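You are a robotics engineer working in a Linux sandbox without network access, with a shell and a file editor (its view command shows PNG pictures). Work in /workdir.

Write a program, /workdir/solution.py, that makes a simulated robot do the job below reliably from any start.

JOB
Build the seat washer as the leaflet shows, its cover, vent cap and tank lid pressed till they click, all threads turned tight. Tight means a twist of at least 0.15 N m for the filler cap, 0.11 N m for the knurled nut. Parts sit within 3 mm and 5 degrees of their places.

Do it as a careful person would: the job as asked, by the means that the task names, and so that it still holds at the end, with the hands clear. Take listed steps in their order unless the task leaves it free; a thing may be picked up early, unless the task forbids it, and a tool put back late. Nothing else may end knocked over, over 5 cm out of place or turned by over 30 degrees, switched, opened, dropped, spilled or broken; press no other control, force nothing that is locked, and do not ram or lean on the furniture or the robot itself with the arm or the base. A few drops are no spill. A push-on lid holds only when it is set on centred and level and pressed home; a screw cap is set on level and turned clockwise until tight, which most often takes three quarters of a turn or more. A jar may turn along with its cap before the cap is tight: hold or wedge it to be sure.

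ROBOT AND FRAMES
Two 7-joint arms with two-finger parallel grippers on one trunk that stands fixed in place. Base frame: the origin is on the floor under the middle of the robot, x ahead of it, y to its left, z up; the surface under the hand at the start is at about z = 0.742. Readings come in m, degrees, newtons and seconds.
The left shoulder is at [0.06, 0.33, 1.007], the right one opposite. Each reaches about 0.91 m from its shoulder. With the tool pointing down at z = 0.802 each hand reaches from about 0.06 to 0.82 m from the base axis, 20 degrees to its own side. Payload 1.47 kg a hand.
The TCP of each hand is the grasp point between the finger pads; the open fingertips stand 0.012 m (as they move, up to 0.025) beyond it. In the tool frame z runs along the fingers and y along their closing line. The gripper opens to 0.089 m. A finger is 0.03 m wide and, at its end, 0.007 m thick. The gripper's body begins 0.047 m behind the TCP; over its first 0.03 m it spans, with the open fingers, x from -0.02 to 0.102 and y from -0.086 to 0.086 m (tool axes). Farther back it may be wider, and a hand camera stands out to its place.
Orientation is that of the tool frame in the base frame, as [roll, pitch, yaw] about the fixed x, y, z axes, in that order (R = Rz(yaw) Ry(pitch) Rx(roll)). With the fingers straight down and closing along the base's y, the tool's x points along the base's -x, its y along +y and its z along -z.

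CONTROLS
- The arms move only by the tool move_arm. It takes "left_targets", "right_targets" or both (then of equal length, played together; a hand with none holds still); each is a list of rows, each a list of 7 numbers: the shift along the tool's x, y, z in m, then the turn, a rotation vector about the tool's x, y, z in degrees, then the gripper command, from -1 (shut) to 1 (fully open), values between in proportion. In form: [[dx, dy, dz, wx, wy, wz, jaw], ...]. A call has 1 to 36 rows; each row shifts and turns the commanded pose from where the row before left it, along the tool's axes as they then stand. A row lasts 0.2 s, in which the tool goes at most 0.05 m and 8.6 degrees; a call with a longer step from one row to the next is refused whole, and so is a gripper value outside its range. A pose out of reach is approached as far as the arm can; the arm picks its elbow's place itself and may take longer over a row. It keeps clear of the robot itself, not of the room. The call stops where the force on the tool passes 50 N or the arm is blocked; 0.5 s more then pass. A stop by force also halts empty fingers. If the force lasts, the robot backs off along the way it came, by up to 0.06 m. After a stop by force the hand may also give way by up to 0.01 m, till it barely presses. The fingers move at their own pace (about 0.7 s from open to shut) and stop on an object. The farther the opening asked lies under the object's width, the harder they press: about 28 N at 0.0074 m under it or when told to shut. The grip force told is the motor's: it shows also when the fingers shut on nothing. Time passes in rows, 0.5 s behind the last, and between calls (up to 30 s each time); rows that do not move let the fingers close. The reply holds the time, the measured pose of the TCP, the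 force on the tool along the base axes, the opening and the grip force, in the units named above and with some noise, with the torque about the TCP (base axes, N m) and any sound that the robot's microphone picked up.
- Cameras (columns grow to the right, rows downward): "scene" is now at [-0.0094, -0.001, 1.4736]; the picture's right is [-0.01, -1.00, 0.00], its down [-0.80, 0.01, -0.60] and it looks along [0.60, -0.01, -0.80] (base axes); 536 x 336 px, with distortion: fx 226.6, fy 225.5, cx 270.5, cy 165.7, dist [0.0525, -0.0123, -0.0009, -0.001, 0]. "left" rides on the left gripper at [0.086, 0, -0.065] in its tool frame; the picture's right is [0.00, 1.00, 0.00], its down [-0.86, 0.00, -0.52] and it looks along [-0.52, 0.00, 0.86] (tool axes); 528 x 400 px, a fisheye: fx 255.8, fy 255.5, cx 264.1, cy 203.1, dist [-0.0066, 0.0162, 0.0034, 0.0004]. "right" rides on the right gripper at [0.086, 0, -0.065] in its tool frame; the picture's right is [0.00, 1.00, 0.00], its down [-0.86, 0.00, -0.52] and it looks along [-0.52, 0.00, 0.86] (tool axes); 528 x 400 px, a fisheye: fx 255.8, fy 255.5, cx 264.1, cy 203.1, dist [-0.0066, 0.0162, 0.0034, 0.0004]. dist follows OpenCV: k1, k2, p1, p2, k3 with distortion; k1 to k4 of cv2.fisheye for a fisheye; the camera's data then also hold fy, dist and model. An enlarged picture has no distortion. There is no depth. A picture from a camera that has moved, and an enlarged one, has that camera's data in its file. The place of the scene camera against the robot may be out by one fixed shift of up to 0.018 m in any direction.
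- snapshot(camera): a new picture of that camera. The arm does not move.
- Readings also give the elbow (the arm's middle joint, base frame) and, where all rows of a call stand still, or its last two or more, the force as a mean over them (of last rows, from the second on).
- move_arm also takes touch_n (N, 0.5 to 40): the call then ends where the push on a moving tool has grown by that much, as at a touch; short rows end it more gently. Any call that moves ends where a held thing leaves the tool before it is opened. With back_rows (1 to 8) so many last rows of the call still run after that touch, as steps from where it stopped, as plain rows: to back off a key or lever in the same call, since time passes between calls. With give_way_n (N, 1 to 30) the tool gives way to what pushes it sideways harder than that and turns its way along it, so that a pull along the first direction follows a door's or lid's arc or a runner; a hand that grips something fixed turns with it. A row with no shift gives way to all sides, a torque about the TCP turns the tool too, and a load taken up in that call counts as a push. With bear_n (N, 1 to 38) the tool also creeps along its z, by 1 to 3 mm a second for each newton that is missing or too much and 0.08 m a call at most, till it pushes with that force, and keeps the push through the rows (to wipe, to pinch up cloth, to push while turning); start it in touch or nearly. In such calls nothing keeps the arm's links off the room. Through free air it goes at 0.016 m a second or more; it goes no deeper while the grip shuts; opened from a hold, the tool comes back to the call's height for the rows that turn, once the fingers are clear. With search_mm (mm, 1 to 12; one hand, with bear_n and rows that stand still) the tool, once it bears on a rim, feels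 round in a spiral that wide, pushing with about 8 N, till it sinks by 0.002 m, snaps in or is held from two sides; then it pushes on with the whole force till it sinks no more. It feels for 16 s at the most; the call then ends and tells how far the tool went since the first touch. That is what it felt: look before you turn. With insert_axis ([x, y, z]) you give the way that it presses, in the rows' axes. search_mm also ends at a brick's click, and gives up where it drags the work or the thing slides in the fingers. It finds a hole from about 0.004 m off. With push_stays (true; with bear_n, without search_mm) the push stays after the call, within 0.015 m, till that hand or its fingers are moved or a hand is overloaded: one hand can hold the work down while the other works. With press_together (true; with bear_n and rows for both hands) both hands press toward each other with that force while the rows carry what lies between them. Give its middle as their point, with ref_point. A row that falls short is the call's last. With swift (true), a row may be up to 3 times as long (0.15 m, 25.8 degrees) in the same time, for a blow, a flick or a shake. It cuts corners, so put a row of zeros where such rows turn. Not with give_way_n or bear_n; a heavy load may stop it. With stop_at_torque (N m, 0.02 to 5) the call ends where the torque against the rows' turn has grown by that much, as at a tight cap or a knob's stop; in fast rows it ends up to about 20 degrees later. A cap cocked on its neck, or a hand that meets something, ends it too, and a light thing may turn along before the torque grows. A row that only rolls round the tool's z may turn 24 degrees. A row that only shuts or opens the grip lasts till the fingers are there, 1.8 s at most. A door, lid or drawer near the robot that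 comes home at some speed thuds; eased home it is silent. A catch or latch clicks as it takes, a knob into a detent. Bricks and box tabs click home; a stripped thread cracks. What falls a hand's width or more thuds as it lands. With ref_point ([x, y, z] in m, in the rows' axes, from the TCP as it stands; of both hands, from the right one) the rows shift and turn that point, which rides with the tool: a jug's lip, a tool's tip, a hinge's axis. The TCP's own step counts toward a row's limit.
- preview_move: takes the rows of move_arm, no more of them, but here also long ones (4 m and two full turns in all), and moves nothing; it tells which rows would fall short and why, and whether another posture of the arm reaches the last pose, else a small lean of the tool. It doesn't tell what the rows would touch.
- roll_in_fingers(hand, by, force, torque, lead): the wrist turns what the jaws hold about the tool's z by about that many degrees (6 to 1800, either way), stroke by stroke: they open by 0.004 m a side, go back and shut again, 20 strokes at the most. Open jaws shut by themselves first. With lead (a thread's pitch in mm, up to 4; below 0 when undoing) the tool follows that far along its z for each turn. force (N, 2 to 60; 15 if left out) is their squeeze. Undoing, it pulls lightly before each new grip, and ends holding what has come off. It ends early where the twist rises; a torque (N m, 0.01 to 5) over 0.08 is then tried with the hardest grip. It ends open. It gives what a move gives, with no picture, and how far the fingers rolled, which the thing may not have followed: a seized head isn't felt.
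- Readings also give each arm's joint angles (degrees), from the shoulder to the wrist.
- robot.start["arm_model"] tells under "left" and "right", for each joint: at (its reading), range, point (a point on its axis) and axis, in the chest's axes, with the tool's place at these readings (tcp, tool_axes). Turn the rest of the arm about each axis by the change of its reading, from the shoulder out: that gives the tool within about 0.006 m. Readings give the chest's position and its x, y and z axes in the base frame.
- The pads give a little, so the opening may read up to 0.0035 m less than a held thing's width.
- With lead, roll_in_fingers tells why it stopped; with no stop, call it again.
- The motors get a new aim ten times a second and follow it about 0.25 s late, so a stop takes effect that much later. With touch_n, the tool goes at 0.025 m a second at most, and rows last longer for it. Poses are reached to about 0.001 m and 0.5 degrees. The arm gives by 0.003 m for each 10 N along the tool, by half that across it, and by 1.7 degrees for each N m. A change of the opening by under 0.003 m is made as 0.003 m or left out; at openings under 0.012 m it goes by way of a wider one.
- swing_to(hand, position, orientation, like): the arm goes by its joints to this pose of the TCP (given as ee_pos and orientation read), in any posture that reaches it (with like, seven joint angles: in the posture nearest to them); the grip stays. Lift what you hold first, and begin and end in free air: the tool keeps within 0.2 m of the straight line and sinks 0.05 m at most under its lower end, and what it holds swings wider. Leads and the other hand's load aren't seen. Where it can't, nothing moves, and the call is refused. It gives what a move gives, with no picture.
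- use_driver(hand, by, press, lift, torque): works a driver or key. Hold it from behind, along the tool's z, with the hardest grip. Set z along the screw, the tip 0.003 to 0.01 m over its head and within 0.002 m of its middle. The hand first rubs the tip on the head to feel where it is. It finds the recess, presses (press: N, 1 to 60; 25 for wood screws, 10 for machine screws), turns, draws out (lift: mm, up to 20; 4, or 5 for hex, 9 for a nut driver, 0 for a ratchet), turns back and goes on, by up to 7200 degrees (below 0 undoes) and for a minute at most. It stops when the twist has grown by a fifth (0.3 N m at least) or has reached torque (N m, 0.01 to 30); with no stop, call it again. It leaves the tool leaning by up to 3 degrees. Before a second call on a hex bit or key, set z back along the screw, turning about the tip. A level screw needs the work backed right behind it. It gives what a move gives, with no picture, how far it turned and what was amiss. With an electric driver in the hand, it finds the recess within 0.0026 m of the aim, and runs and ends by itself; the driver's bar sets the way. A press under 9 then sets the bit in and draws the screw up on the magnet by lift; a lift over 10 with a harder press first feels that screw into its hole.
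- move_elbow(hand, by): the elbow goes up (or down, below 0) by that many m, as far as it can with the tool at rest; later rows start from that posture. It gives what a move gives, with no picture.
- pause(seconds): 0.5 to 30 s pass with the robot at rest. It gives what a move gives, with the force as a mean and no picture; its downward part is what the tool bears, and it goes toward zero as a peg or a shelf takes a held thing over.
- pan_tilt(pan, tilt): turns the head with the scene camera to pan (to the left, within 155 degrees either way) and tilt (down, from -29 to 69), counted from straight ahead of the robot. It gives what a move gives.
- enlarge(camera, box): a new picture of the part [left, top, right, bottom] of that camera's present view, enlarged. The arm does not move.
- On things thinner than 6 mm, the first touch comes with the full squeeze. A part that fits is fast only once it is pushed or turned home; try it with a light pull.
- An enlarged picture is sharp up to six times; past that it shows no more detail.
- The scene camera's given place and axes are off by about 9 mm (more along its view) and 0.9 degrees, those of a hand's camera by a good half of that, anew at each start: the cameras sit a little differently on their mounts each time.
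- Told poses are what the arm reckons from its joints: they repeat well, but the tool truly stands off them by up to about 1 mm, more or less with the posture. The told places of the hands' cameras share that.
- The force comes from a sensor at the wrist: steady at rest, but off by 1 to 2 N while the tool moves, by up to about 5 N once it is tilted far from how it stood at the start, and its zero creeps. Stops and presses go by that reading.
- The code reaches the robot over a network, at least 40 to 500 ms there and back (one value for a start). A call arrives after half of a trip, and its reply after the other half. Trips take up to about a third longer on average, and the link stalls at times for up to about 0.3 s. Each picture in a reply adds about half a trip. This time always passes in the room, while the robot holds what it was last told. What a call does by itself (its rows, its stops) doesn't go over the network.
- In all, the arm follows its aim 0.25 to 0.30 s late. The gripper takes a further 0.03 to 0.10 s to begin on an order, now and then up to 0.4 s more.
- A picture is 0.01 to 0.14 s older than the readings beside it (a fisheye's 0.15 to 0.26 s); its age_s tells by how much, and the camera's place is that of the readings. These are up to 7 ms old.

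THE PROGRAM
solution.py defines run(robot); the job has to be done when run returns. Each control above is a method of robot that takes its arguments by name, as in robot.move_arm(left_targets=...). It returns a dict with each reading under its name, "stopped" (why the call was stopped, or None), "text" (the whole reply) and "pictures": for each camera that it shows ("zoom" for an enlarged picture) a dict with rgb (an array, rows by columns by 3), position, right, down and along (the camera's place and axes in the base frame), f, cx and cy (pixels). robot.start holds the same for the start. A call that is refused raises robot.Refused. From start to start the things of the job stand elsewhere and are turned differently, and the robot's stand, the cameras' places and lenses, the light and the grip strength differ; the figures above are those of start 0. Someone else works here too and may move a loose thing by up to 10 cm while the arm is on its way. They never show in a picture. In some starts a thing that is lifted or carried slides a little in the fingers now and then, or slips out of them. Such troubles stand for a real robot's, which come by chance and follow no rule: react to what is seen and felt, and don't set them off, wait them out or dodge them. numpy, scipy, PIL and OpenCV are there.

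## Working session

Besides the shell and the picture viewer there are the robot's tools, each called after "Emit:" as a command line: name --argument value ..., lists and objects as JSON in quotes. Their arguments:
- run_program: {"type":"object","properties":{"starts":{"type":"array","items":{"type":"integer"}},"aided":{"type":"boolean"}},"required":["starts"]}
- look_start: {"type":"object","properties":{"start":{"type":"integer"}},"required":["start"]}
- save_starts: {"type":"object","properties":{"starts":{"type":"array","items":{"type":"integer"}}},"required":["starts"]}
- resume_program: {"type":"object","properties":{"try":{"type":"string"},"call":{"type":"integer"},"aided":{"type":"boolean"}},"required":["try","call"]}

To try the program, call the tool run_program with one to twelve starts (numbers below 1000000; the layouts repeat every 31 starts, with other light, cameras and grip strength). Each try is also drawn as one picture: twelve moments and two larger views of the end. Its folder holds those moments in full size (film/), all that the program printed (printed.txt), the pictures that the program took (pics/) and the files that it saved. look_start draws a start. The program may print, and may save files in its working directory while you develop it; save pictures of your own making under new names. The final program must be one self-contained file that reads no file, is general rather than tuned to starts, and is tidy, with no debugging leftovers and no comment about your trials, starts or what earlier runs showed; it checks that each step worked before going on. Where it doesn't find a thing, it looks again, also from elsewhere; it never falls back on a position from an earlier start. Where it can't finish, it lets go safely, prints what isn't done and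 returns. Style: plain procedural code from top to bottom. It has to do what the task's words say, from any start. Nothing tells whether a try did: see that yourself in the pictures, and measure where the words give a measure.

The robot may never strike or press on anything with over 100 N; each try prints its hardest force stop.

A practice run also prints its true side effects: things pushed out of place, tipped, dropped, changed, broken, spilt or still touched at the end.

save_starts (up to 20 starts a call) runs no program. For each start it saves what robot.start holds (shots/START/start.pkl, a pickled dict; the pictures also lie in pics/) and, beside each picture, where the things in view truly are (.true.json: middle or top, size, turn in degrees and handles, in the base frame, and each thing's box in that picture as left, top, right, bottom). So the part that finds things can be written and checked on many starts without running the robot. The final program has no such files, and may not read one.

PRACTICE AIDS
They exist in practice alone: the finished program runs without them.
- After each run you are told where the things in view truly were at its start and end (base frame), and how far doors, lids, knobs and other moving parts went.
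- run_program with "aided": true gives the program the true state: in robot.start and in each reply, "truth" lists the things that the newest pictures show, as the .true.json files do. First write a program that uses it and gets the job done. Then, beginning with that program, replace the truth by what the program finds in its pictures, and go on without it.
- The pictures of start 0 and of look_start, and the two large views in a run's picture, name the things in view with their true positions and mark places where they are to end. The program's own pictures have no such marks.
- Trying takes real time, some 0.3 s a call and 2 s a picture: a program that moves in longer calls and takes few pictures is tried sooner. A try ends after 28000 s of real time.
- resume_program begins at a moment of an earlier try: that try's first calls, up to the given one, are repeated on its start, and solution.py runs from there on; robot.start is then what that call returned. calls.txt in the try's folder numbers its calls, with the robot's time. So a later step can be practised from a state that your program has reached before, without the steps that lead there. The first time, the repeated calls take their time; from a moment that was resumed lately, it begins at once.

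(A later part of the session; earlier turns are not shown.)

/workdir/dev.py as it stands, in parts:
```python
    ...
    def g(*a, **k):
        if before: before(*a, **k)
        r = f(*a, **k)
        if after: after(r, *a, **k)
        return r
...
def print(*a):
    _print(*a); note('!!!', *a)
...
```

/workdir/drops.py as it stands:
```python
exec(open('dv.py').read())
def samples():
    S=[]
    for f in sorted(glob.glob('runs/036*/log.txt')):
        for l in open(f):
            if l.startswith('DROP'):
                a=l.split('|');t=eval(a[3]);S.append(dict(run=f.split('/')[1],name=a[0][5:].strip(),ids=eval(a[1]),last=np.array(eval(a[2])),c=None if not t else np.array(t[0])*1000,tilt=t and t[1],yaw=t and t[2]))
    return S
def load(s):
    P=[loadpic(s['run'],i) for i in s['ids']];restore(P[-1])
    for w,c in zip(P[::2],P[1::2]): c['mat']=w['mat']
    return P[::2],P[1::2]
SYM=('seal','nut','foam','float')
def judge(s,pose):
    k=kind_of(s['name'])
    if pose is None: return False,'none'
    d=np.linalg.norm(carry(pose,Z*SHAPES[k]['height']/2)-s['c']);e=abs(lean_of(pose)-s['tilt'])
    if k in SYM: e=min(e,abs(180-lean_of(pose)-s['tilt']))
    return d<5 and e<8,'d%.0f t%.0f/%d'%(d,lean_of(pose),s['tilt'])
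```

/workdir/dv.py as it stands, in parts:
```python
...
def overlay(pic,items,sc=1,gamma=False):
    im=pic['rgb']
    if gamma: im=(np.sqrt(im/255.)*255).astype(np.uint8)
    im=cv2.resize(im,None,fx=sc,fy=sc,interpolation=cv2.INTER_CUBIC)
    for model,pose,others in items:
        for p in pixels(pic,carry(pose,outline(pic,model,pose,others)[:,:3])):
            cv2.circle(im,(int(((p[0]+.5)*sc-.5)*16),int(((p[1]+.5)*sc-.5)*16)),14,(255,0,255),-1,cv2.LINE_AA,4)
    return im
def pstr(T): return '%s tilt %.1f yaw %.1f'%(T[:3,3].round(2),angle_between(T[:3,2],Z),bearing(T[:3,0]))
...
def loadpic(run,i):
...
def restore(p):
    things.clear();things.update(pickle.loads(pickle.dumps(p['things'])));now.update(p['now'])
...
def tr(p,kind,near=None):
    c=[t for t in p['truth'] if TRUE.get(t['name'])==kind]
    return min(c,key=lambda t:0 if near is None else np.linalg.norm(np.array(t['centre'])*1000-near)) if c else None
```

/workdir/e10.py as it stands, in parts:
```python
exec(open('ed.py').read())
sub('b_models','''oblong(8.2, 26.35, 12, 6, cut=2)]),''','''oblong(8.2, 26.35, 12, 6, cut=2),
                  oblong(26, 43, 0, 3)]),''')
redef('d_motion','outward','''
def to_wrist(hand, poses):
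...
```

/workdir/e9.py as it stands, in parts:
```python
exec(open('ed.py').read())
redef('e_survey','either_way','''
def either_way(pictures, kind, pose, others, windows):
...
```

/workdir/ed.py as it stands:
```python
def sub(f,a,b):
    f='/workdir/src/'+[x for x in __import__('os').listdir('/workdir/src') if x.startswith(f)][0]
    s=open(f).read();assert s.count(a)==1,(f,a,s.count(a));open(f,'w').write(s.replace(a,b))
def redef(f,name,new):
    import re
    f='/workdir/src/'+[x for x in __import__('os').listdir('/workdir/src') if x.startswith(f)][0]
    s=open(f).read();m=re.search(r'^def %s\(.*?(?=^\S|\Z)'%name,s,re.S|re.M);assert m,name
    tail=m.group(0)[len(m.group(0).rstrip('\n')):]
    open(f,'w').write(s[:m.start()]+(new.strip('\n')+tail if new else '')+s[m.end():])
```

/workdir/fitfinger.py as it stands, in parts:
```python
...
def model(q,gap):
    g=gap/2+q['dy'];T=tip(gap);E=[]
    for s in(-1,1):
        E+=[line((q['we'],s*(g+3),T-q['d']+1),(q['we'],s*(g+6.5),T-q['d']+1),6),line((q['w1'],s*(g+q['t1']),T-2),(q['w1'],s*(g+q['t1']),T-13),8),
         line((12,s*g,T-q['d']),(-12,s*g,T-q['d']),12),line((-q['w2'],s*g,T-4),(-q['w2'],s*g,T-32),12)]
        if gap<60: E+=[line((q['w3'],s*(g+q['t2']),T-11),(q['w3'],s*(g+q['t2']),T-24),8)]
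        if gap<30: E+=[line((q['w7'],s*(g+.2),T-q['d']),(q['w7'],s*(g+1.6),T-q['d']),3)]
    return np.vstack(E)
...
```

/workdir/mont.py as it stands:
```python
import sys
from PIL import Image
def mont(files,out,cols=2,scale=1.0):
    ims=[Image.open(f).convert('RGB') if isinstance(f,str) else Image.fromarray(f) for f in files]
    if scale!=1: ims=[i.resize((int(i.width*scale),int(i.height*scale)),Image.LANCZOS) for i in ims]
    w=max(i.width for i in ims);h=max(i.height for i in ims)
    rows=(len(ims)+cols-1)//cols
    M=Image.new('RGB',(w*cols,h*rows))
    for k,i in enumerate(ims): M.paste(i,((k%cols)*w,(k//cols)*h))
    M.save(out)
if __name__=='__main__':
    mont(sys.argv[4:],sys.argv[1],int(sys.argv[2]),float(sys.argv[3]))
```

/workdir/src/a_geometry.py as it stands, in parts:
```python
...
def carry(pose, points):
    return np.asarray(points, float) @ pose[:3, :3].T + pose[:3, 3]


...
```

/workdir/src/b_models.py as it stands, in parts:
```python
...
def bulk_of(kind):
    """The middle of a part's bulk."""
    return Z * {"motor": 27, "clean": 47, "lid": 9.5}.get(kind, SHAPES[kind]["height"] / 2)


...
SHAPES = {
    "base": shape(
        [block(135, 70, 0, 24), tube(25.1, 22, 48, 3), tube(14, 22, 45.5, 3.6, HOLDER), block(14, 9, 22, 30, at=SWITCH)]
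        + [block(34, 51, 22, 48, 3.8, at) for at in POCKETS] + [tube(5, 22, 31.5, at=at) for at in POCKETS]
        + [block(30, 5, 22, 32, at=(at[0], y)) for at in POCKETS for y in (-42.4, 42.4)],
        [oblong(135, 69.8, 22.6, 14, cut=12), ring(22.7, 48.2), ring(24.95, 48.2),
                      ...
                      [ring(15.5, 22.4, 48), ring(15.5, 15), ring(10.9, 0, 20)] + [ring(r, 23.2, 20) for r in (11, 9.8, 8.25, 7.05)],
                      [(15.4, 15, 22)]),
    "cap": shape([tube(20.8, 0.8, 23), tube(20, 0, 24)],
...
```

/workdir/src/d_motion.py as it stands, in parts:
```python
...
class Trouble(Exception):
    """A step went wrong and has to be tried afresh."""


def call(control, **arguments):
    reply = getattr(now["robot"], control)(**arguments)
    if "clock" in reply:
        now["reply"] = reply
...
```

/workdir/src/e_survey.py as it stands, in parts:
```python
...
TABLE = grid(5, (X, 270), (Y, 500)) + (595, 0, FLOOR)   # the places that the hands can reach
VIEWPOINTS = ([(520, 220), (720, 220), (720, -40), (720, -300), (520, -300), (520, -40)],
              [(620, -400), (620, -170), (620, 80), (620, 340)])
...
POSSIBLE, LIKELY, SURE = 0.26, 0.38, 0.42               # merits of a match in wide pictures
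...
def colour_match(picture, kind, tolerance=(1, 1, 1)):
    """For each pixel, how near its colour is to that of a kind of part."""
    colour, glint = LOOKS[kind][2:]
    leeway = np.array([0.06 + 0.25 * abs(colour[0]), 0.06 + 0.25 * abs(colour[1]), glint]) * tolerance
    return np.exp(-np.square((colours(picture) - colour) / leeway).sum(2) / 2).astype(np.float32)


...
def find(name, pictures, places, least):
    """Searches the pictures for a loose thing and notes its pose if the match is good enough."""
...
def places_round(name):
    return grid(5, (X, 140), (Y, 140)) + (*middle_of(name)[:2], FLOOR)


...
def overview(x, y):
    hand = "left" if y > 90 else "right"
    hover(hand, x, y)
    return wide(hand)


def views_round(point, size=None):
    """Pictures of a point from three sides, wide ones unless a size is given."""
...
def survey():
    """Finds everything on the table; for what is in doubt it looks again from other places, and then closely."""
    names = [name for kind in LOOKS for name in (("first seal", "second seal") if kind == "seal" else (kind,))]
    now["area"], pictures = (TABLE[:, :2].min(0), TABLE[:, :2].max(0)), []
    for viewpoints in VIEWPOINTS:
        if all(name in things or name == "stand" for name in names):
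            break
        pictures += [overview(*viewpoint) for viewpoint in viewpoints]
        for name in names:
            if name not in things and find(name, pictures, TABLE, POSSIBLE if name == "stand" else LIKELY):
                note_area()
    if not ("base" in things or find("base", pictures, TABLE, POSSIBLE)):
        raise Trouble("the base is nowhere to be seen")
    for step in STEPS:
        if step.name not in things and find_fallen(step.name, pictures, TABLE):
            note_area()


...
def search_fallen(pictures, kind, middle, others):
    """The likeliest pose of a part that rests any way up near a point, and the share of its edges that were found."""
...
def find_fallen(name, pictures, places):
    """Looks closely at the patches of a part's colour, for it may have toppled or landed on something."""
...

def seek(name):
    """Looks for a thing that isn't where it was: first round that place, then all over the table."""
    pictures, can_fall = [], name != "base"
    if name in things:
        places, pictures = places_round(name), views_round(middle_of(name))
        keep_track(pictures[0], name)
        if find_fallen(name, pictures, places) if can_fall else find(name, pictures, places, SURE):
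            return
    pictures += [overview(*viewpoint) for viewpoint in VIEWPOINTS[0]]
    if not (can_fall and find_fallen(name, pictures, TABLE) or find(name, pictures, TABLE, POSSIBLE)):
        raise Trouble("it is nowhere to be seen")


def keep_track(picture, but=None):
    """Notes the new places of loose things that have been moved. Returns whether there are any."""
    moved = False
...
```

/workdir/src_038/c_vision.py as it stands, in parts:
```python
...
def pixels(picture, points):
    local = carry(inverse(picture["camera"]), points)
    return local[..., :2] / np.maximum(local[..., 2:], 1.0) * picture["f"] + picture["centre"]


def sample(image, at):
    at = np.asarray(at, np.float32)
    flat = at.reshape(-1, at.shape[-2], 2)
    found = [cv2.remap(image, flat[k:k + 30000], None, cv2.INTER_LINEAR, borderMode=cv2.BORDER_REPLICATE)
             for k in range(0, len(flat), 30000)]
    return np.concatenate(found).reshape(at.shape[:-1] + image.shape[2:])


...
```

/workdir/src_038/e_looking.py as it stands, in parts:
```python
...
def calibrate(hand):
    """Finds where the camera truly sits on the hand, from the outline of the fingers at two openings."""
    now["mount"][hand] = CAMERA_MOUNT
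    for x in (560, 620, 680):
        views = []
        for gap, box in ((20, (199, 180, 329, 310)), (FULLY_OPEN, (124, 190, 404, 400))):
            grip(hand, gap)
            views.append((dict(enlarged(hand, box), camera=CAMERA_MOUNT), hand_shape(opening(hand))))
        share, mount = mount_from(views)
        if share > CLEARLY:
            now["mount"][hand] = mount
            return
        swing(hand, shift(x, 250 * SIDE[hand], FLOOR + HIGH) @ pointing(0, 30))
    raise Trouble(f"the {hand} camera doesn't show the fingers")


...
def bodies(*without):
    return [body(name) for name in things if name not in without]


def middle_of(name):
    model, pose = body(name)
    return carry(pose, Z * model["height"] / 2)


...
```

```bash
cd /workdir; cat src/h_threads* src/i_main*; cat dev.py
```

```text
# ---------------------------------------------------------------- making parts fast

# For each part that clicks: the opening of the fingers whose tips press on it, and the height at which they do.
CLICKS = {"cover": (42, 104), "vent": (30, 23), "lid": (4, 27.6)}
# For each thread: its pitch, and the twist to turn it to, which lies well over the one asked for.
THREADS = {"nut": (1.0, 0.15), "cap": (3.0, 0.21)}


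def come_over(step, hand, pose, rise, gap):
    """Brings the hand over a pose in the frame of a fitted part, and looks where that part is exactly."""
    goal = leaned(hand, raised(things[step.name]["pose"] @ pose, rise))
    if np.linalg.norm((tool(hand) - goal)[:2, 3]) > 30 or angle_between(tool(hand)[:3, 2], goal[:3, 2]) > 15:
        swing(hand, at_height(hand, goal, HIGH))
    go(hand, goal)
    grip(hand, gap)
    check_seated(step, hand, step.rest)


def click(step):
    """Presses a part home with the fingertips."""
    name, (gap, top) = step.name, CLICKS[step.name]
    presses = np.array([shift(z=top) @ pointing(spin, tilt) @ shift(np.clip(3.5 * tilt, -14, 14), 0, -fingertip(gap))
                        for spin in range(0, 360, 15) for tilt in range(-16, 17, 4)])
    poses = things[name]["pose"] @ presses
    cost = {hand: costs(hand, poses, gap, bodies(name), poses[0, :3, 3], 30, 4) + [miss(hand, pose) / 60 for pose in poses]
            for hand in SIDE}
    hand = min(SIDE, key=lambda hand: cost[hand].min())
    if not np.isfinite(cost[hand].min()):
        raise Trouble("no hand can press it")
    chosen = presses[cost[hand].argmin()]
    take_turn(hand)
    come_over(step, hand, chosen, 30, gap)
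    on_it = things[name]["pose"] @ chosen
    go(hand, raised(on_it, 6), step=12)
    if not move(hand, raised(on_it, -7), step=2, touch_n=4)["stopped"]:
        raise Trouble("the fingertips missed it")
    for force in (22, 30, 38):
        press(hand, -Z, force, 8)
        if name in now["fast"] and now["catches"] >= len(now["fast"] & set(CLICKS)):
            break
    go(hand, raised(on_it, 30), step=12)
    if name not in now["fast"]:
        things[name]["fitted"] = False
        raise Trouble("it doesn't click")


def strokes_for(name, hand, others, most):
    """The longest clockwise run of holds, 10 degrees apart, in which the hand can turn a part where it sits."""
    pose, pinch, best = things[name]["pose"], PINCHES[name][0], []
    facing = outward(hand, pose @ hold(pinch, 0, 0)) - bearing(pose[:3, 0])
    for tilt in range(0, 21, 4):
        holds = np.array([hold(pinch, facing + roll, tilt) for roll in range(140, -141, -10)])
        good = (spare_reach(hand, raised(pose @ holds, 8)) > 5) & (room(pose @ holds, pinch.width + 8, others) > 1)
        for first in sorted(range(len(good)), key=lambda k: abs(k + most / 2 - len(good) / 2)):
            count = np.argmin(np.r_[good[first:first + most], False])
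            if count > len(best) + 1:
                best = holds[first:first + count]
    return best


def arc(hand, name, end):
    """Poses that lead the hand round a part's axis to the end pose."""
    middle, start = things[name]["pose"], tool(hand)
    roll = roll_between(hand, start, end)
    unrolled = turn(-middle[:3, 2] * roll, middle[:3, 3]) @ end
    shares = np.linspace(0, 1, int(abs(roll) / 19.5) + 2)[1:]
    return [turn(middle[:3, 2] * roll * k, middle[:3, 3]) @ between(hand, start, unrolled, k) for k in shares]


def come_round(step, hand, holds):
    """Brings the open fingers down round a part that sits on its thread."""
    if len(holds) < 4:
        raise Trouble("there is no room to turn it")
    come_over(step, hand, holds[0], 30, PINCHES[step.name][0].width + 8)
    pose = things[step.name]["pose"] @ holds[0]
    go(hand, leaned(hand, raised(pose, 22)), step=12)
    lower(hand, pose)


def stroke(step, hand, holds, **options):
    """Rolls back round a part, grips it, turns it through the holds and lets go.

    Returns after how many degrees the turn was stopped, if it was.
    """
    name, pinch = step.name, PINCHES[step.name][0]
    start = things[name]["pose"]
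    move(hand, *arc(hand, name, start @ holds[0]), bend=21, rest=2, swift=True)
    go(hand, start @ holds[0])
    take_hold(hand, pinch, gently=False)
    lead = np.clip(height_over(place_of(step), start), 0, THREADS[name][0] * (len(holds) - 1) / 36)
    stopped = move(hand, *arc(hand, name, start @ shift(z=-lead) @ holds[-1]), **options)["stopped"]
    turned = abs(roll_between(hand, start @ holds[0], tool(hand)))
    things[name]["pose"] = start @ shift(z=-min(lead, THREADS[name][0] * turned / 360))
    grip(hand, pinch.width + 8)
    return turned if stopped else None


def steady_motor(hand):
    """Pinches the impeller from the side with the other hand, so that the motor can't turn along with the nut.

    Returns the holds in which this hand can turn the nut beside it.
    """
    helper, impeller, pinch = other(hand), things["impeller"]["pose"], PINCHES["impeller"][0]
    toward = bearing(shoulder(helper) - impeller[:3, 3]) - bearing(impeller[:3, 0])
    best = (-np.inf, None, [])
    for aside in range(-60, 61, 10):
        for tilt in (50, 55, 60):
            pose = impeller @ shift(z=4) @ pointing(toward + aside, -tilt) @ shift(12.5, 0, 7 - fingertip(pinch.width))
            free = room(np.array([raised(pose, by) for by in (0, 30, 60)]), pinch.width + LEEWAY, bodies("impeller", "nut")).min()
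            if free > 2:
                holds = strokes_for("nut", hand, bodies("nut") + [(hand_shape(pinch.width), pose)], 6)
                merit = 3 * len(holds) - 40 / free - abs(aside) / 20 - abs(tilt - 55) / 5
                if merit > best[0]:
                    best = (merit, pose, holds)
    _, pose, holds = best
    if len(holds) < 4:
        raise Trouble("there is no room to hold the motor")
    take_turn(helper)
    swing(helper, raised(pose, 170))
    grip(helper, pinch.width + LEEWAY)
    go(helper, raised(pose, 35))
    lower(helper, pose)
    take_hold(helper, pinch)
    return holds


def screw(step):
    """Turns a part that rests on the start of its thread down until it is tight."""
    name, pinch, (pitch, torque) = step.name, PINCHES[step.name][0], THREADS[step.name]
    hand = max(SIDE, key=lambda hand: spare_reach(hand, place_of(step) @ hold(pinch, 0, 0)))
    take_turn(hand)
    holds = strokes_for(name, hand, bodies(name), 29 if name == "nut" else 14)
    come_round(step, hand, holds)
    now["fast"].add(name)
    if name == "nut":
        turns = np.clip(height_over(place_of(step), things[name]["pose"]) + 2, 0, step.rest + 1) / pitch
        for _ in range(int(np.ceil(turns * 36 / (len(holds) - 1)))):
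            stroke(step, hand, holds, bend=21, rest=1, swift=True)
        let_go(hand, pinch)
        holds = steady_motor(hand)
        come_round(step, hand, holds)
    before = None
    for _ in range(40):
        stop = stroke(step, hand, holds, bend=4, stop_at_torque=torque)
        if before is not None and stop is not None and stop < 30:
            break
        before = stop
    else:
        raise Trouble("it doesn't get tight")
    let_go(hand, pinch)
    check_seated(step, hand, 0)
    if name == "nut":
        park(hand)
        let_go(other(hand), PINCHES["impeller"][0])
# ---------------------------------------------------------------- the job

def clear_hands():
    """Puts down what is held and takes both hands up."""
    held = now["held"]
    if held and holding(held.hand, held.pinch):
        places = [shift(*place) @ turn(Z * bearing(held_pose()[:3, 0])) for place in free_places(held.name, bodies(held.name))]
        on_table = lying(held.start) or held.start[2, 3] < FLOOR + 8
        set_down(next((pose for pose in [held.start] * int(on_table) + places if within_room(pose, 30)), held.start))
    elif held:
        things[held.name]["pose"] = shift(*held_pose()[:2, 3], FLOOR)
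        now.update(held=None, lost=held.name)
    for hand in sorted(SIDE, key=lambda hand: -tool(hand)[2, 3]):
        if now["reply"][hand + "_grasp_force"] > 0.5:
            grip(hand, opening(hand) + 10)
        withdraw(hand)
        if tool(other(hand))[2, 3] < FLOOR + HIGH - 10:
            park(hand)


def fit(step):
    """Does one step of the leaflet, starting it afresh when something goes wrong."""
    now.update(step=step.name, failed=[])
    for _ in range(10):
        try:
            clear_hands()
            for name in (now["lost"], None if step.name in things else step.name):
                if name:
                    seek(name)
                if name == step.name:
                    things[name]["fitted"] = name in now["fast"] or sits_right(step, step.rest)
            now["lost"] = None
            if not things[step.name]["fitted"]:
                put_on(step)
            if step.fastening == "click":
                click(step)
            if step.fastening == "thread":
                screw(step)
            return
        except (Trouble, now["robot"].Refused) as trouble:
            print(f"{step.name}: {trouble}")
    raise Trouble(f"the {step.name} can't be fitted")


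def check_catches():
    """Presses once more if a catch was heard to come open; the vent passes the push on to the cover."""
    for step in STEPS:
        if step.name in ("vent", "lid") and now["catches"] < len(CLICKS):
            fit(step)
    if now["catches"] < len(CLICKS):
        raise Trouble("a catch has come open")


def run(robot):
    things.clear()
    now.update(robot=robot, reply=robot.start, mount={}, mat={}, told={},
               asked=dict.fromkeys(SIDE, FULLY_OPEN), step=None, held=None, lost=None, fast=set(), catches=0)
    to_do = [step.name for step in STEPS] + ["the last check"]
    try:
        for hand in SIDE:
            calibrate(hand)
        survey()
        for step in STEPS:
            fit(step)
            to_do.remove(step.name)
        check_catches()
        to_do.clear()
    except (Trouble, robot.Refused) as trouble:
        print(f"Giving up: {trouble}.")
    try:
        clear_hands()
        for hand in SIDE:
            park(hand)
    except (Trouble, robot.Refused) as trouble:
        print(f"The hands aren't parked: {trouble}.")
    print("Not done: " + ", ".join(to_do) if to_do else "The seat washer is built.")

# ================================================================ development hooks
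import pickle, time, base64, traceback, os
np.set_printoptions(precision=2, suppress=True, linewidth=170)
DEV = {"calls": 0, "pics": 0, "truth": {}, "items": {}}
LOG = open("log.txt", "w")
def note(*a):
    LOG.write(' '.join(map(str, a)) + '\n'); LOG.flush()
def pstr(T): return '%s tilt %.1f yaw %.1f' % (T[:3, 3].round(2), angle_between(T[:3, 2], Z), bearing(T[:3, 0]))
def dstr(a, b):
    d = inverse(a) @ b
    return 'd%s r%s' % ((b - a)[:3, 3].round(2), turn_of(b @ inverse(a)).round(2))
_call = call
def call(control, **k):
    DEV["calls"] += 1
    try:
        r = _call(control, **k)
    except Exception as e:
        note('#%d' % DEV["calls"], control, 'REFUSED', e); raise
    if r.get("truth"): DEV["truth"] = r["truth"]
    if "clock" in r:
        h = k.get("hand") or ("left" if "left_targets" in k else "right" if "right_targets" in k else DEV.get("hand", "left"))
        DEV["hand"] = h
        opts = {a: (np.round(b, 2).tolist() if isinstance(b, list) else b) for a, b in k.items() if a not in ("hand", "position", "orientation", "like") and not a.endswith("_targets")}
        extra = {a: b for a, b in r.items() if a not in DEV["keys"] and "joints allow" not in a and not a.startswith("stopped") and "mean force" not in a}
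        note('#%d' % DEV["calls"], '%.0fs' % r["clock"], control[:5], h[0].upper(), len(k.get(h + "_targets", "")), opts or '', (np.array(r[h + "_ee_pos"]) * 1000).round(1).tolist(),
             'F', r[h + "_contact_force"], 'Tz', r[h + "_wrist_torque"][2], 'g %.1f' % (r[h + "_finger_gap"] * 1000), r[h + "_grasp_force"],
             ('J%s' % np.round(r[h + "_joint angles"]).astype(int).tolist()) if len(k.get(h + "_targets", "123456789")) > 8 and control != "pause" else '', (r["stopped"] or '').replace("the force on the tool changed by as much as was asked","TOUCH").split("; the commanded")[0], extra or '')
    return r
_enlarged = enlarged
def enlarged(hand, box, rows=None):
    p = _enlarged(hand, box, rows); DEV["pics"] += 1; p["id"] = DEV["calls"]; p["hand"] = hand
    ok, png = cv2.imencode('.png', p["rgb"])
    pickle.dump(dict({k: v for k, v in p.items() if k not in ("tone", "fields", "noise", "rgb")}, png=png, things=pickle.loads(pickle.dumps(things)), truth=DEV["truth"],
                     now=plain_now()), open("p%04d.pkl" % p["id"], "wb"))
    note('#%d' % DEV["calls"], 'picture', hand)
    return p
def plain_now():
    d = {k: v for k, v in now.items() if k not in ("robot", "reply")}
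    if d.get("held"): d["held"] = tuple(tuple(x) if isinstance(x, tuple) else x for x in d["held"])
    return d
def _mark(picture, name):
    if "id" in picture:
        with open("p%04d.pkl" % picture["id"], "ab") as f: pickle.dump((name, things[name]["pose"]), f)
def _mark2(picture, pose):
    if "id" in picture:
        with open("p%04d.pkl" % picture["id"], "ab") as f: pickle.dump(("base", pose), f)
_askew = sight_askew
def sight_askew(picture, name, *a, **k):
    s = _askew(picture, name, *a, **k); note('   askew', name, round(s, 2), pstr(things[name]["pose"])); _mark(picture, name); return s
_sight = sight
def sight(picture, name, *a, **k):
    before = things[name]["pose"]; s = _sight(picture, name, *a, **k)
    note('   sight', name, s if not isinstance(s, float) else round(s, 2), dstr(before, things[name]["pose"]), pstr(things[name]["pose"])); _mark(picture, name)
    return s
_sight_held = sight_held
def sight_held(picture, name, in_hand, *a, **k):
    s = _sight_held(picture, name, in_hand, *a, **k); d = inverse(picture["tool"]) @ things[name]["pose"]
    note('   held', name, s if not isinstance(s, float) else round(s, 2), dstr(in_hand, d)); _mark(picture, name)
    return s
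def checkpoint(tag, **extra):
    note('=== checkpoint', tag, 'call', DEV["calls"])
    pickle.dump(dict(now=plain_now(), things=things, calls=DEV["calls"], extra=extra), open("state_%s.pkl" % tag.replace(' ', '_'), "wb"))
def dev_begin(robot):
    DEV["keys"] = set(robot.start) | {"truth", "taken"}
    DEV["keys"] = {k for k in DEV["keys"] if k.startswith(("left_", "right_", "chest", "head")) or k in ("stopped", "text", "clock", "pictures", "arm_model", "truth")}
    if RESUME:
        s = pickle.loads(base64.b64decode(RESUME)); now.update(s["now"]); things.update(s["things"]); DEV["calls"] = s["calls"]
        now.update(robot=robot, reply=robot.start)
        if not isinstance(now["fast"], set):
            now["fast"] = {st.name for st in STEPS if st.fastening and things.get(st.name, {}).get("fitted")}
            now.update(catches=len(now["fast"] & set(CLICKS)), step=None, failed=[])
        if now["held"]: now["held"] = Plan(*now["held"])._replace(pinch=Pinch(*now["held"][3]))
        return s["extra"]
TRUE = {"washer base": "base", "clean tank": "clean", "strainer": "strainer", "waste tank": "waste", "float": "float", "motor boot": "boot", "motor": "motor", "impeller": "impeller",
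        "foam filter": "foam", "brush nozzle": "nozzle", "filler cap": "cap", "tank lid": "lid", "knurled nut": "nut", "motor cover": "cover", "tank seal": "seal", "vent cap": "vent"}

DEBUG = True
def true_of(kind, near):
    c = [t for t in DEV["truth"] if TRUE.get(t["name"]) == kind]
    return min(c, key=lambda t: np.linalg.norm(np.array(t["centre"]) * 1000 - near)) if c else None
def true_note(name):
    t = true_of(things[name]["kind"], middle_of(name))
    if t: note('      true-minus-mine', name, (np.array(t["centre"]) * 1000 - middle_of(name)).round(1), 'true', t["centre"], 'tilt', t["tilt"], 'yaw', t["yaw"])
def _wrap(fname, before=None, after=None):
    f = globals()[fname]
    def g(*a, **k):
        if before: before(*a, **k)
        r = f(*a, **k)
        if after: after(r, *a, **k)
        return r
    globals()[fname] = g
def _plan_note(r, step):
    p, final = r
    note('PLAN', p.name, 'final' if final else 'RELAY', '%.0f' % p.cost, p.hand, 'pinch', p.pinch.width, 'back', p.back, 'tilt %.0f' % angle_between(p.hold[:3, 2], -Z), 'from', p.start[:3, 3].round(), 'roll %.0f' % wrist_roll(p.hand, p.start @ p.hold), 'to', p.goal[:3, 3].round(), 'roll %.0f' % wrist_roll(p.hand, p.goal @ p.hold))
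_wrap('plan_step', after=_plan_note)
_wrap('fit', before=lambda step: checkpoint(step.name, first=STEPS.index(step)))
_wrap('search', after=lambda r, P, kind, *a: note('   search', kind, len(P), '%.2f' % r[0], '' if r[1] is None else pstr(r[1])))
_wrap('see_held', after=lambda r, p: true_note(now["held"].name))
_wrap('sight_loose', after=lambda r, p, name: true_note(name))
_wrap('check_seated', after=lambda r, step, *a: true_note(step.name))
_wrap('press', after=lambda r, *a, **k: now["held"] and note('   pressed', now["held"].name, [dstr(place_of(s, held_pose()), held_pose()) for s in STEPS if s.name == now["held"].name]))
_wrap('stroke', after=lambda r, *a, **k: note('   stroke', r))
_wrap('calibrate', after=lambda r, h: note('mount', h, dstr(CAMERA_MOUNT, now["mount"][h])))
_wrap('search_fallen', after=lambda r, P, kind, middle, *a: note('   fallen', kind, middle.round(), '%.2f' % r[0], '' if r[1] is None else pstr(r[1])))
_wrap('seek', before=lambda name: note('SEEK', name), after=lambda r, name: (note('   sought', name, pstr(things[name]["pose"])), true_note(name)))
_wrap('ease_in', after=lambda r, step, seat: note('   eased', step.name, None if r is None else dstr(seat, r)))
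_print = print
def print(*a):
    _print(*a); note('!!!', *a)
_run = run
def run(robot):
    try:
        extra = dev_begin(robot)
        if not RESUME: return _run(robot)
        for step in STEPS[extra["first"]:LAST]: fit(step)
        if LAST == 99: check_catches()
        clear_hands()
    except Exception as e:
        note(traceback.format_exc()); _print('CRASH', repr(e)[:200])
LAST = 99
```

```bash
cd /workdir; cat dv.py; cat t25.py; cat bs.sh; cat t8.py; ls runs | tail -30; df -h . | tail -1
```

```text
import glob,pickle,sys,time
for f in sorted(glob.glob('/workdir/src/[a-y]_*.py')): exec(compile(open(f).read(),f,'exec'))
from mont import mont
now['failed']=[]
np.set_printoptions(precision=2,suppress=True,linewidth=170)
def oldpic(p,mount=None):
    T=np.eye(4);T[:3,3]=p['tool'][0]*1000;T[:3,:3]=p['tool'][1]
    return develop(dict(rgb=p['rgb'],f=p['f'],centre=np.array([p['cx'],p['cy']]),tool=T,camera=T@(CAMERA_MOUNT if mount is None else mount),gap=p.get('gap',.0888)*1000))
def oldmount(c):
    return CAMERA_MOUNT@shift(*c[:3]*1000)@turn(np.degrees(c[3:]))
def overlay(pic,items,sc=1,gamma=False):
    im=pic['rgb']
    if gamma: im=(np.sqrt(im/255.)*255).astype(np.uint8)
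    im=cv2.resize(im,None,fx=sc,fy=sc,interpolation=cv2.INTER_CUBIC)
    for model,pose,others in items:
        for p in pixels(pic,carry(pose,outline(pic,model,pose,others)[:,:3])):
            cv2.circle(im,(int(((p[0]+.5)*sc-.5)*16),int(((p[1]+.5)*sc-.5)*16)),14,(255,0,255),-1,cv2.LINE_AA,4)
    return im
def pstr(T): return '%s tilt %.1f yaw %.1f'%(T[:3,3].round(2),angle_between(T[:3,2],Z),bearing(T[:3,0]))
def fitparams(make,g,pics,poses,slack=(5,5,1.0,.3,.3,10),prior=0.3):
    """fit named dimensions of a model (edges only) over pictures"""
    from scipy.optimize import least_squares
    K=list(g);x0=np.array([g[k] for k in K],float);x=x0.copy();P0=list(poses);poses=list(poses);n=len(pics)
    for w in(2,1.5,1.0,.7,.5,.5):
        m=make(dict(zip(K,x)));M=[]
        for i,p in enumerate(pics):
            eye=p['camera'][:3,3];E=m['edges'];W=carry(poses[i],E[:,:3])
            ok=in_frame(p,pixels(p,W))&unhidden(W,eye,m,poses[i],-.35)&unhidden(W,eye,hand_shape(p['gap']),p['tool'],-.1)
            at,nr=edge_normals(p,poses[i],E);d,s=nearest_edges(p,at,nr,max(1.5,w*pixels_per_mm(p,poses[i][:3,3])));M.append((at+nr*d[:,None],nr,ok&(s>2)))
        def mk(i,d): return shift(*d[:3])@turn(d[3:],P0[i][:3,3])@P0[i]
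        def res(v):
            E=make(dict(zip(K,v)))['edges'];D=v[len(K):].reshape(n,6)
            return np.concatenate([((pixels(p,carry(mk(i,D[i]),E[:,:3]))-M[i][0])*M[i][1]).sum(1)*M[i][2] for i,p in enumerate(pics)]+[(v[:len(K)]-x0)*prior,(D/slack).ravel()*2])
        D=np.zeros(n*6) if w==2 else v[len(K):]
        v=least_squares(res,np.r_[x,D],loss='soft_l1',f_scale=.6,max_nfev=12).x;x=v[:len(K)];poses=[mk(i,v[len(K):].reshape(n,6)[i]) for i in range(n)]
    return dict(zip(K,x.round(2).tolist())),poses
def loadpic(run,i):
    f=open('/workdir/runs/%s/p%04d.pkl'%(run,i),'rb');p=pickle.load(f);p['rgb']=cv2.imdecode(p['png'],1);p['marks']=[]
    if int(run[:3])<30: p['camera']=p['tool']@FINGER_OFFSET@inverse(p['tool'])@p['camera']
    while True:
        try: p['marks'].append(pickle.load(f))
        except EOFError: break
    if p.get('mat') is None:
        try: p['mat']=mat_colour(p)
        except Exception: pass
    return develop(p)
def restore(p):
    things.clear();things.update(pickle.loads(pickle.dumps(p['things'])));now.update(p['now'])
def showpics(run,ids,out='v.png',cols=3,sc=1,dots=True,gamma=True):
    ims=[]
    for i in ids:
        p=loadpic(run,i);restore(p)
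        for n,T in p['marks']: things[n]['pose']=T
        ims.append(overlay(p,[(*body(n),bodies(n)) for n in dict(p['marks'])] if dots else [],1,gamma)[::-1,::-1])
    mont(ims,out,cols,sc)
import json
TRUE = {"washer base": "base", "clean tank": "clean", "strainer": "strainer", "waste tank": "waste", "float": "float", "motor boot": "boot", "motor": "motor", "impeller": "impeller",
        "foam filter": "foam", "brush nozzle": "nozzle", "filler cap": "cap", "tank lid": "lid", "knurled nut": "nut", "motor cover": "cover", "tank seal": "seal", "vent cap": "vent"}
def truth(s):
    d={}
    for c in ('scene','left','right'):
        t=json.load(open(f'/workdir/shots/{s}/pics/000_{c}.true.json'))
        for x in [v for v in t.values() if isinstance(v,list)][0] if isinstance(t,dict) else t: d[(x['name'],tuple(x['centre']))]=x
    return list(d.values())
def scene(s):
    things.clear()
    for t in truth(s):
        k=TRUE[t["name"]];n=k
        if k=="seal": n="second seal" if "first seal" in things else "first seal"
        T=shift(t["centre"][0]*1000,t["centre"][1]*1000,742)@turn(Z*t["yaw"])
        if t.get('tilt',0)>45: T=raised(T,29)@turn(Y*90)@shift(z=-52)
        things[n]={"kind":k,"pose":T,"fitted":False}
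    P=np.array([t["pose"][:2,3] for t in things.values()]);now["area"]=(P.min(0)-30,P.max(0)+30);now['floor']=742
import os
def surveypics(run):
    ids=sorted(int(f[1:5]) for f in os.listdir('/workdir/runs/'+run) if f[0]=='p' and f.endswith('.pkl'))
    P=[loadpic(run,i) for i in ids[4:10]];T={}
    for p in P:
        for t in p['truth']:
            if t['name'] in TRUE: T[(t['name'],tuple(t['centre']))]=t
    return P,list(T.values())
DEBUG=False
def note(*a): print(*a)
def _mark2(*a): pass
def dstr(a,b): return 'd%s r%s'%((b-a)[:3,3].round(2),turn_of(b@inverse(a)).round(2))
def picids(run): return sorted(int(f[1:5]) for f in os.listdir('/workdir/runs/'+run) if f[0]=='p' and f.endswith('.pkl'))
def rawpic(run,i):
    f=open('/workdir/runs/%s/p%04d.pkl'%(run,i),'rb');p=pickle.load(f);p['marks']=[]
    while True:
        try: p['marks'].append(pickle.load(f))
        except EOFError: break
    return p
def tr(p,kind,near=None):
    c=[t for t in p['truth'] if TRUE.get(t['name'])==kind]
    return min(c,key=lambda t:0 if near is None else np.linalg.norm(np.array(t['centre'])*1000-near)) if c else None
exec(open('drops.py').read())
S=[s for s in samples() if s['c'] is not None and s['c'][2]>700];part=int(sys.argv[1]);only=[int(a) for a in sys.argv[2:]];out={}
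for i,s in list(enumerate(S))[part::2]:
    if only and i not in only: continue
    W,C=load(s);k=kind_of(s['name']);others=bodies(s['name']);t=time.time()
    places=grid(5,(X,140),(Y,140))+(*(s['c'][:2]+(40,-30)),FLOOR)
    points, size = (places[::2, None] + Z * np.arange(5, 170, 10)[:, None]).reshape(-1, 3), span(SHAPES[k])
    points = points[np.abs(gap_to(others, points) - size / 2 - 3) < size / 2]
    patch = likeness(W, k, points, 0.6 * LOOKS[k][0]);c=[strongest(patch,points,size) for _ in range(5)]
    ds=[np.linalg.norm(m-s['c']) for _,m in c];j=([n for n in range(5) if ds[n]<size+5]+[int(np.argmin(ds))])[0];t1=time.time()
    sh,pose=search_fallen(C,k,c[j][1] if ds[j]<size+5 else s['c']+3,others);ok,txt=judge(s,pose)
    print(i,k,'rank%d st%.2f d%.0f'%(j,c[j][0],ds[j]),'OK' if ok else 'BAD','%.2f'%sh,txt,'z%d'%s['c'][2],'%.0fs'%(time.time()-t1),flush=True)
    pickle.dump(pose,open('/tmp/fallen%d.pkl'%i,'wb'))
sort -n /tmp/b0.txt /tmp/b1.txt > /tmp/b.txt; echo OK $(grep -c OK /tmp/b.txt) of $(wc -l < /tmp/b.txt); awk '$6=="BAD" || $7<0.6 || $3>"rank1"' /tmp/b.txt
exec(open('dv.py').read())
R=sorted(os.path.basename(f) for f in glob.glob('runs/03[456]*')+glob.glob('runs/026*') if f[-8:]!='_start37')
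if sys.argv[1] in '01': R=R[int(sys.argv[1])::2]
else: R=sys.argv[1:]
_search=search
def search(P,k,*a):
    m,pose=_search(P,k,*a);M[k]=min(M.get(k,1),m);return m,pose
def find_fallen(name,*a): out.append('LEFT:%s %.2f'%(name,M[kind_of(name)]))
for s in R:
    P,T=surveypics(s);t0=time.time()
    P=[develop(dict(p,rgb=p['rgb'][:436])) for p in P];it=iter(P+P)
    overview=lambda *a:next(it)
    things.clear();out=[];M={};survey()
    for n,th in things.items():
            k=th['kind'];pose=th['pose']
            c=[t for t in T if TRUE[t['name']]==k]
            e=''
            if c:
                t=min(c,key=lambda t:np.linalg.norm(np.array(t['centre'])*1000-middle_of(n)));d=np.linalg.norm(np.array(t['centre'][:2])*1000-middle_of(n)[:2])
                if d>6:e+=' D%.0f'%d
                if k in('base','clean','waste','lid','nozzle'):
                    a=wrap(bearing(pose[:3,0])-t['yaw']) if k=='base' else wrap(2*(bearing(pose[:3,0])-t['yaw']))/2
                    if abs(a)>3.5:e+=' A%.0f'%a
                if k=='cover' and t['tilt']>45 and abs(wrap(bearing(pose[:3,2])-t['yaw']))>4:e+=' ax%.0f/%.0f'%(bearing(pose[:3,2]),t['yaw'])
            if e or M[k]<.43:out.append('%s:%.2f%s'%(k[:5],M[k],e))
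    t1=time.time();mv=[bool(keep_track(p)) for p in P[2:4]]
    print(s,'%.0fs'%(t1-t0),len(things),' '.join(out),'MOVED' if any(mv) else '',flush=True)
    pickle.dump((things,now['area']),open('/tmp/found_%s.pkl'%s,'wb'))
037_start40
037_start6
038_start41
038_start42
038_start43
038_start44
038_start45
038_start46
038_start65
038_start67
038_start70
038_start93
038_start94
038_start97
039_start12
039_start41
039_start43
039_start93
040_start0
040_start1
040_start10
040_start13
040_start2
040_start3
040_start4
040_start5
040_start6
040_start7
040_start8
040_start9
/dev/vda        252G  6.8G   75G   9% /
```

```bash
cd /workdir; export OMP_NUM_THREADS=1; cp -r src src_040; cat > e11.py <<'EOF'
exec(open('ed.py').read())
sub('b_models','{"motor": 27, "clean": 47, "lid": 9.5}','{"motor": 27, "clean": 47, "strainer": 17, "lid": 9.5}')
sub('b_models','''                      [(15.4, 15, 22)]),''','''                      [(15.4, 15, 22), (10.7, 1, 14)]),''')
EOF
python3 e11.py
cat > t57.py <<'EOF'
exec(open('dv.py').read())
run='040_start8'
P=[loadpic(run,i) for i in (220,223,226)];restore(P[0])
t=tr(P[0],'strainer');print(t)
c=np.array(t['centre'])*1000
for d in ((0,0,0),(5,-4,3)):
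    sh,pose=search_fallen(P,'strainer',c+d,bodies('strainer'));print(sh,pstr(pose),carry(pose,Z*11.5)-c)
ims=[]
for p in P+[loadpic(run,232)]:
    at=pixels(p,c).astype(int);im=overlay(p,[(SHAPES['strainer'],pose,[])],2,True);x,y=at*2
    ims.append(im[max(y-180,0):y+180,max(x-180,0):x+180])
mont(ims,'v.png',4,1)
EOF
python3 t57.py
```

```text
{'name': 'strainer', 'centre': [0.444, 0.054, 0.753], 'size': [0.031, 0.031, 0.023], 'yaw': -62.0, 'tilt': 0, 'foot_top_z': [0.742, 0.765]}
0.0 [444.  54. 743.] tilt 0.0 yaw 0.0 [0.  0.  1.5]
0.0 [449.  50. 743.] tilt 0.0 yaw 0.0 [ 5.  -4.   1.5]Traceback (most recent call last):
    fh = fp.fileno()
         ^^^^^^^^^
AttributeError: '_idat' object has no attribute 'fileno'

During handling of the above exception, another exception occurred:

Traceback (most recent call last):
  File "/workdir/t57.py", line 12, in <module>
    mont(ims,'v.png',4,1)
    ~~~~^^^^^^^^^^^^^^^^^
  File "/workdir/mont.py", line 10, in mont
    M.save(out)
    ~~~~~~^^^^^
ValueError: cannot write empty image
```

View /workdir/v.png

```bash
cd /workdir; export OMP_NUM_THREADS=1; grep -n "strainer" runs/040_start8/log.txt | head -40 | cut -c1-200
```

```text
46:   search strainer 6 0.65 [441.68  54.26 742.  ] tilt 0.0 yaw -0.0
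231:   sight strainer 0.98 d[ 1.18 -0.72 -0.2 ] r[-0.01  0.02 -0.  ] [442.86  53.54 741.8 ] tilt 0.0 yaw -0.0
232:      true-minus-mine strainer [ 1.1  0.5 -0.3] true [0.444, 0.054, 0.753] tilt 0 yaw -62.0
239:=== checkpoint drop_strainer call 171
241:SEEK strainer
261:   fallen strainer [486. -55. 752.] 0.69 [485.67 -55.79 763.87] tilt 179.0 yaw -179.9
262:   sought strainer [485.67 -55.79 765.39] tilt 179.0 yaw -179.9
263:      true-minus-mine strainer [-41.7 110.   -0.9] true [0.444, 0.054, 0.753] tilt 0 yaw -62.0
264:PLAN strainer RELAY 46 right pinch 21.2 back 0 tilt 120 from [486. -56. 765.] roll 66 to [ 389. -319.  762.] roll -1
271:   sight strainer 0.92 d[ 1.95 -0.16 -0.21] r[ 0.25 -0.04  0.36] [487.61 -55.95 765.18] tilt 179.2 yaw -179.5
272:      true-minus-mine strainer [-43.7 110.1  -0.7] true [0.444, 0.054, 0.753] tilt 0 yaw -62.0
279:   held strainer 0.75 d[ 0.17 -0.04  0.57] r[-0.2  -0.75 -1.39]
280:      true-minus-mine strainer [ 66.5 373.3 -38.9] true [0.444, 0.054, 0.753] tilt 0 yaw -62.0
285:SEEK strainer
305:   fallen strainer [ 383. -318.  752.] 0.66 [ 355.61 -319.09  765.56] tilt 109.5 yaw 180.0
306:   sought strainer [ 355.61 -319.09  764.08] tilt 109.5 yaw 180.0
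307:      true-minus-mine strainer [ 77.6 372.6  -7.2] true [0.444, 0.054, 0.753] tilt 0 yaw -62.0
308:PLAN strainer RELAY 37 right pinch 30.8 back 0 tilt 90 from [ 356. -319.  764.] roll 1 to [449.  97. 761.] roll 111
315:   sight strainer 0 d[0. 0. 0.] r[ 0.  0. -0.] [ 355.61 -319.09  764.08] tilt 109.5 yaw 180.0
316:   askew strainer 0 [ 355.61 -319.09  764.08] tilt 109.5 yaw 180.0
317:!!! strainer it isn't where it was
319:SEEK strainer
338:   fallen strainer [ 382. -318.  752.] 0.62 [ 355.65 -318.78  765.6 ] tilt 109.8 yaw -179.1
348:   fallen strainer [ 348. -208.  752.] 0.57 [ 367.37 -185.76  756.79] tilt 73.9 yaw -172.7
358:   fallen strainer [ 366. -319.  760.] 0.63 [ 355.67 -318.64  764.51] tilt 109.4 yaw -179.7
368:   fallen strainer [ 348. -181.  752.] 0.56 [ 364.32 -153.05  747.36] tilt 73.1 yaw -172.9
378:   fallen strainer [ 348. -253.  752.] 0.50 [ 329.58 -225.68  763.63] tilt 107.7 yaw -180.0
388:   fallen strainer [ 346. -295.  752.] 0.61 [ 365.05 -309.8   749.16] tilt 73.2 yaw -172.9
389:   sought strainer [ 355.67 -318.64  764.04] tilt 109.4 yaw -179.7
390:      true-minus-mine strainer [ 77.5 372.2  -7.2] true [0.444, 0.054, 0.753] tilt 0 yaw -62.0
391:PLAN strainer RELAY 37 right pinch 30.8 back 0 tilt 90 from [ 356. -319.  764.] roll 0 to [449.  97. 761.] roll 111
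398:   sight strainer 0 d[0. 0. 0.] r[-0.  0.  0.] [ 355.67 -318.64  764.04] tilt 109.4 yaw -179.7
399:   askew strainer 0 [ 355.67 -318.64  764.04] tilt 109.4 yaw -179.7
400:!!! strainer it isn't where it was
402:SEEK strainer
421:   fallen strainer [ 382. -318.  752.] 0.60 [ 392.98 -316.97  754.36] tilt 77.5 yaw -171.2
431:   fallen strainer [ 348. -198.  752.] 0.00 
441:   fallen strainer [ 367. -318.  760.] 0.61 [ 356.05 -318.69  766.09] tilt 109.1 yaw 165.5
451:   fallen strainer [ 348. -242.  752.] 0.58 [ 363.96 -259.18  745.98] tilt 73.4 yaw 172.8
461:   fallen strainer [ 347. -283.  752.] 0.64 [ 366.71 -307.98  754.77] tilt 74.0 yaw -172.6
```

```bash
cd /workdir; export OMP_NUM_THREADS=1; cat > t57.py <<'EOF'
exec(open('dv.py').read())
run='040_start8'
P=[loadpic(run,i) for i in (220,223,226)];restore(P[0])
c=np.array([383,-318,752.])
for d in ((0,0,0),(-17,0,8),(-35,22,0)):
    sh,pose=search_fallen(P,'strainer',c+d,bodies('strainer'));print(sh,pstr(pose) if pose is not None else None)
    if d==(0,0,0): keep=pose
ims=[]
for p in P+[loadpic(run,232)]:
    at=pixels(p,c+(-8,0,3)).astype(int);im=overlay(p,[(SHAPES['strainer'],keep,[])],2,True);x,y=at*2
    ims.append(im[max(y-220,0):y+220,max(x-220,0):x+220])
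mont(ims,'v.png',4,0.8)
EOF
python3 t57.py
```

```text
0.59375 [ 392.74 -316.77  754.3 ] tilt 76.9 yaw -171.5
0.6201117318435754 [ 355.62 -319.09  765.58] tilt 109.6 yaw -165.0
0.6183844011142061 [ 355.62 -319.1   765.57] tilt 109.5 yaw 180.0
```

View /workdir/v.png

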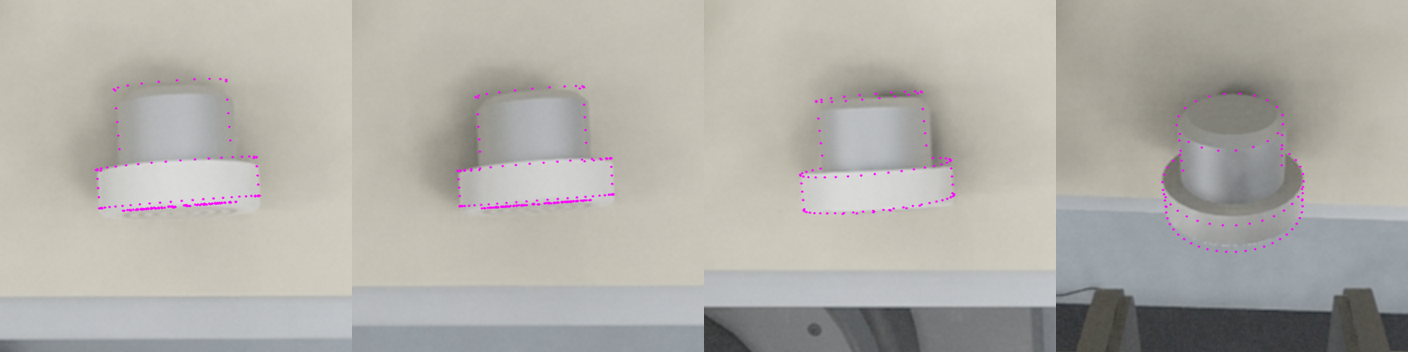

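```bash
cd /workdir; export OMP_NUM_THREADS=1; cat > e12.py <<'EOF'
exec(open('ed.py').read())
redef('e_survey','seek','''
def seek(name):
    """Looks for a thing that isn't where it was: first round that place, then all over the table."""
    pictures, can_fall = [], name != "base"
    if name in things:
        places, pictures = places_round(name), views_round(middle_of(name))
        keep_track(pictures[0], name)
        if find_fallen(name, pictures, places) if can_fall else find(name, pictures, places, SURE):
            return
    for viewpoints in VIEWPOINTS:
        pictures += [overview(*viewpoint) for viewpoint in viewpoints]
        if can_fall and find_fallen(name, pictures, TABLE) or find(name, pictures, TABLE, POSSIBLE):
            return
    raise Impasse(f"the {name} is nowhere to be seen")
''')
sub('d_motion','''    """A step went wrong and has to be tried afresh."""
''','''    """A step went wrong and has to be tried afresh."""


class Impasse(Exception):
    """The job can't be finished."""
''')
sub('e_survey','raise Trouble("the base is nowhere to be seen")','raise Impasse("the base is nowhere to be seen")')
sub('e_looking','raise Trouble(f"the {hand} camera doesn','raise Impasse(f"the {hand} camera doesn')
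sub('i_main','''raise Trouble(f"the {step.name} can't be fitted")''','''raise Impasse(f"the {step.name} can't be fitted")''')
sub('i_main','raise Trouble("a catch has come open")','raise Impasse("a catch has come open")')
sub('i_main','''    except (Trouble, robot.Refused) as trouble:
        print(f"Giving up''','''    except (Impasse, Trouble, robot.Refused) as trouble:
        print(f"Giving up''')
EOF
python3 e12.py
cat > t57.py <<'EOF'
exec(open('dv.py').read())
def filled(pictures, model, pose, others):
    """How far the pictures show a part's colour where it should fill them."""
    inner = model["edges"][::3, :3]
    axis = inner * Z
    points = carry(pose, np.vstack([axis + 0.6 * (inner - axis)]))
    out=[]
    for picture in pictures:
        out.append(sample(picture["gate"], pixels(picture, points)).mean())
    return np.mean(out)
run='040_start8'
P=[loadpic(run,i) for i in (220,223,226)];restore(P[0])
c=np.array([383,-318,752.])
G=[dict(picture, gate=colour_match(picture, 'strainer', (1.7, 1.7, 3))) for picture in P]
mont([(g['gate']*255).astype(np.uint8)[...,None].repeat(3,2) for g in G]+[g['rgb'] for g in G],'v.png',3,0.7)
EOF
python3 t57.py
```

```text
(no output)
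```

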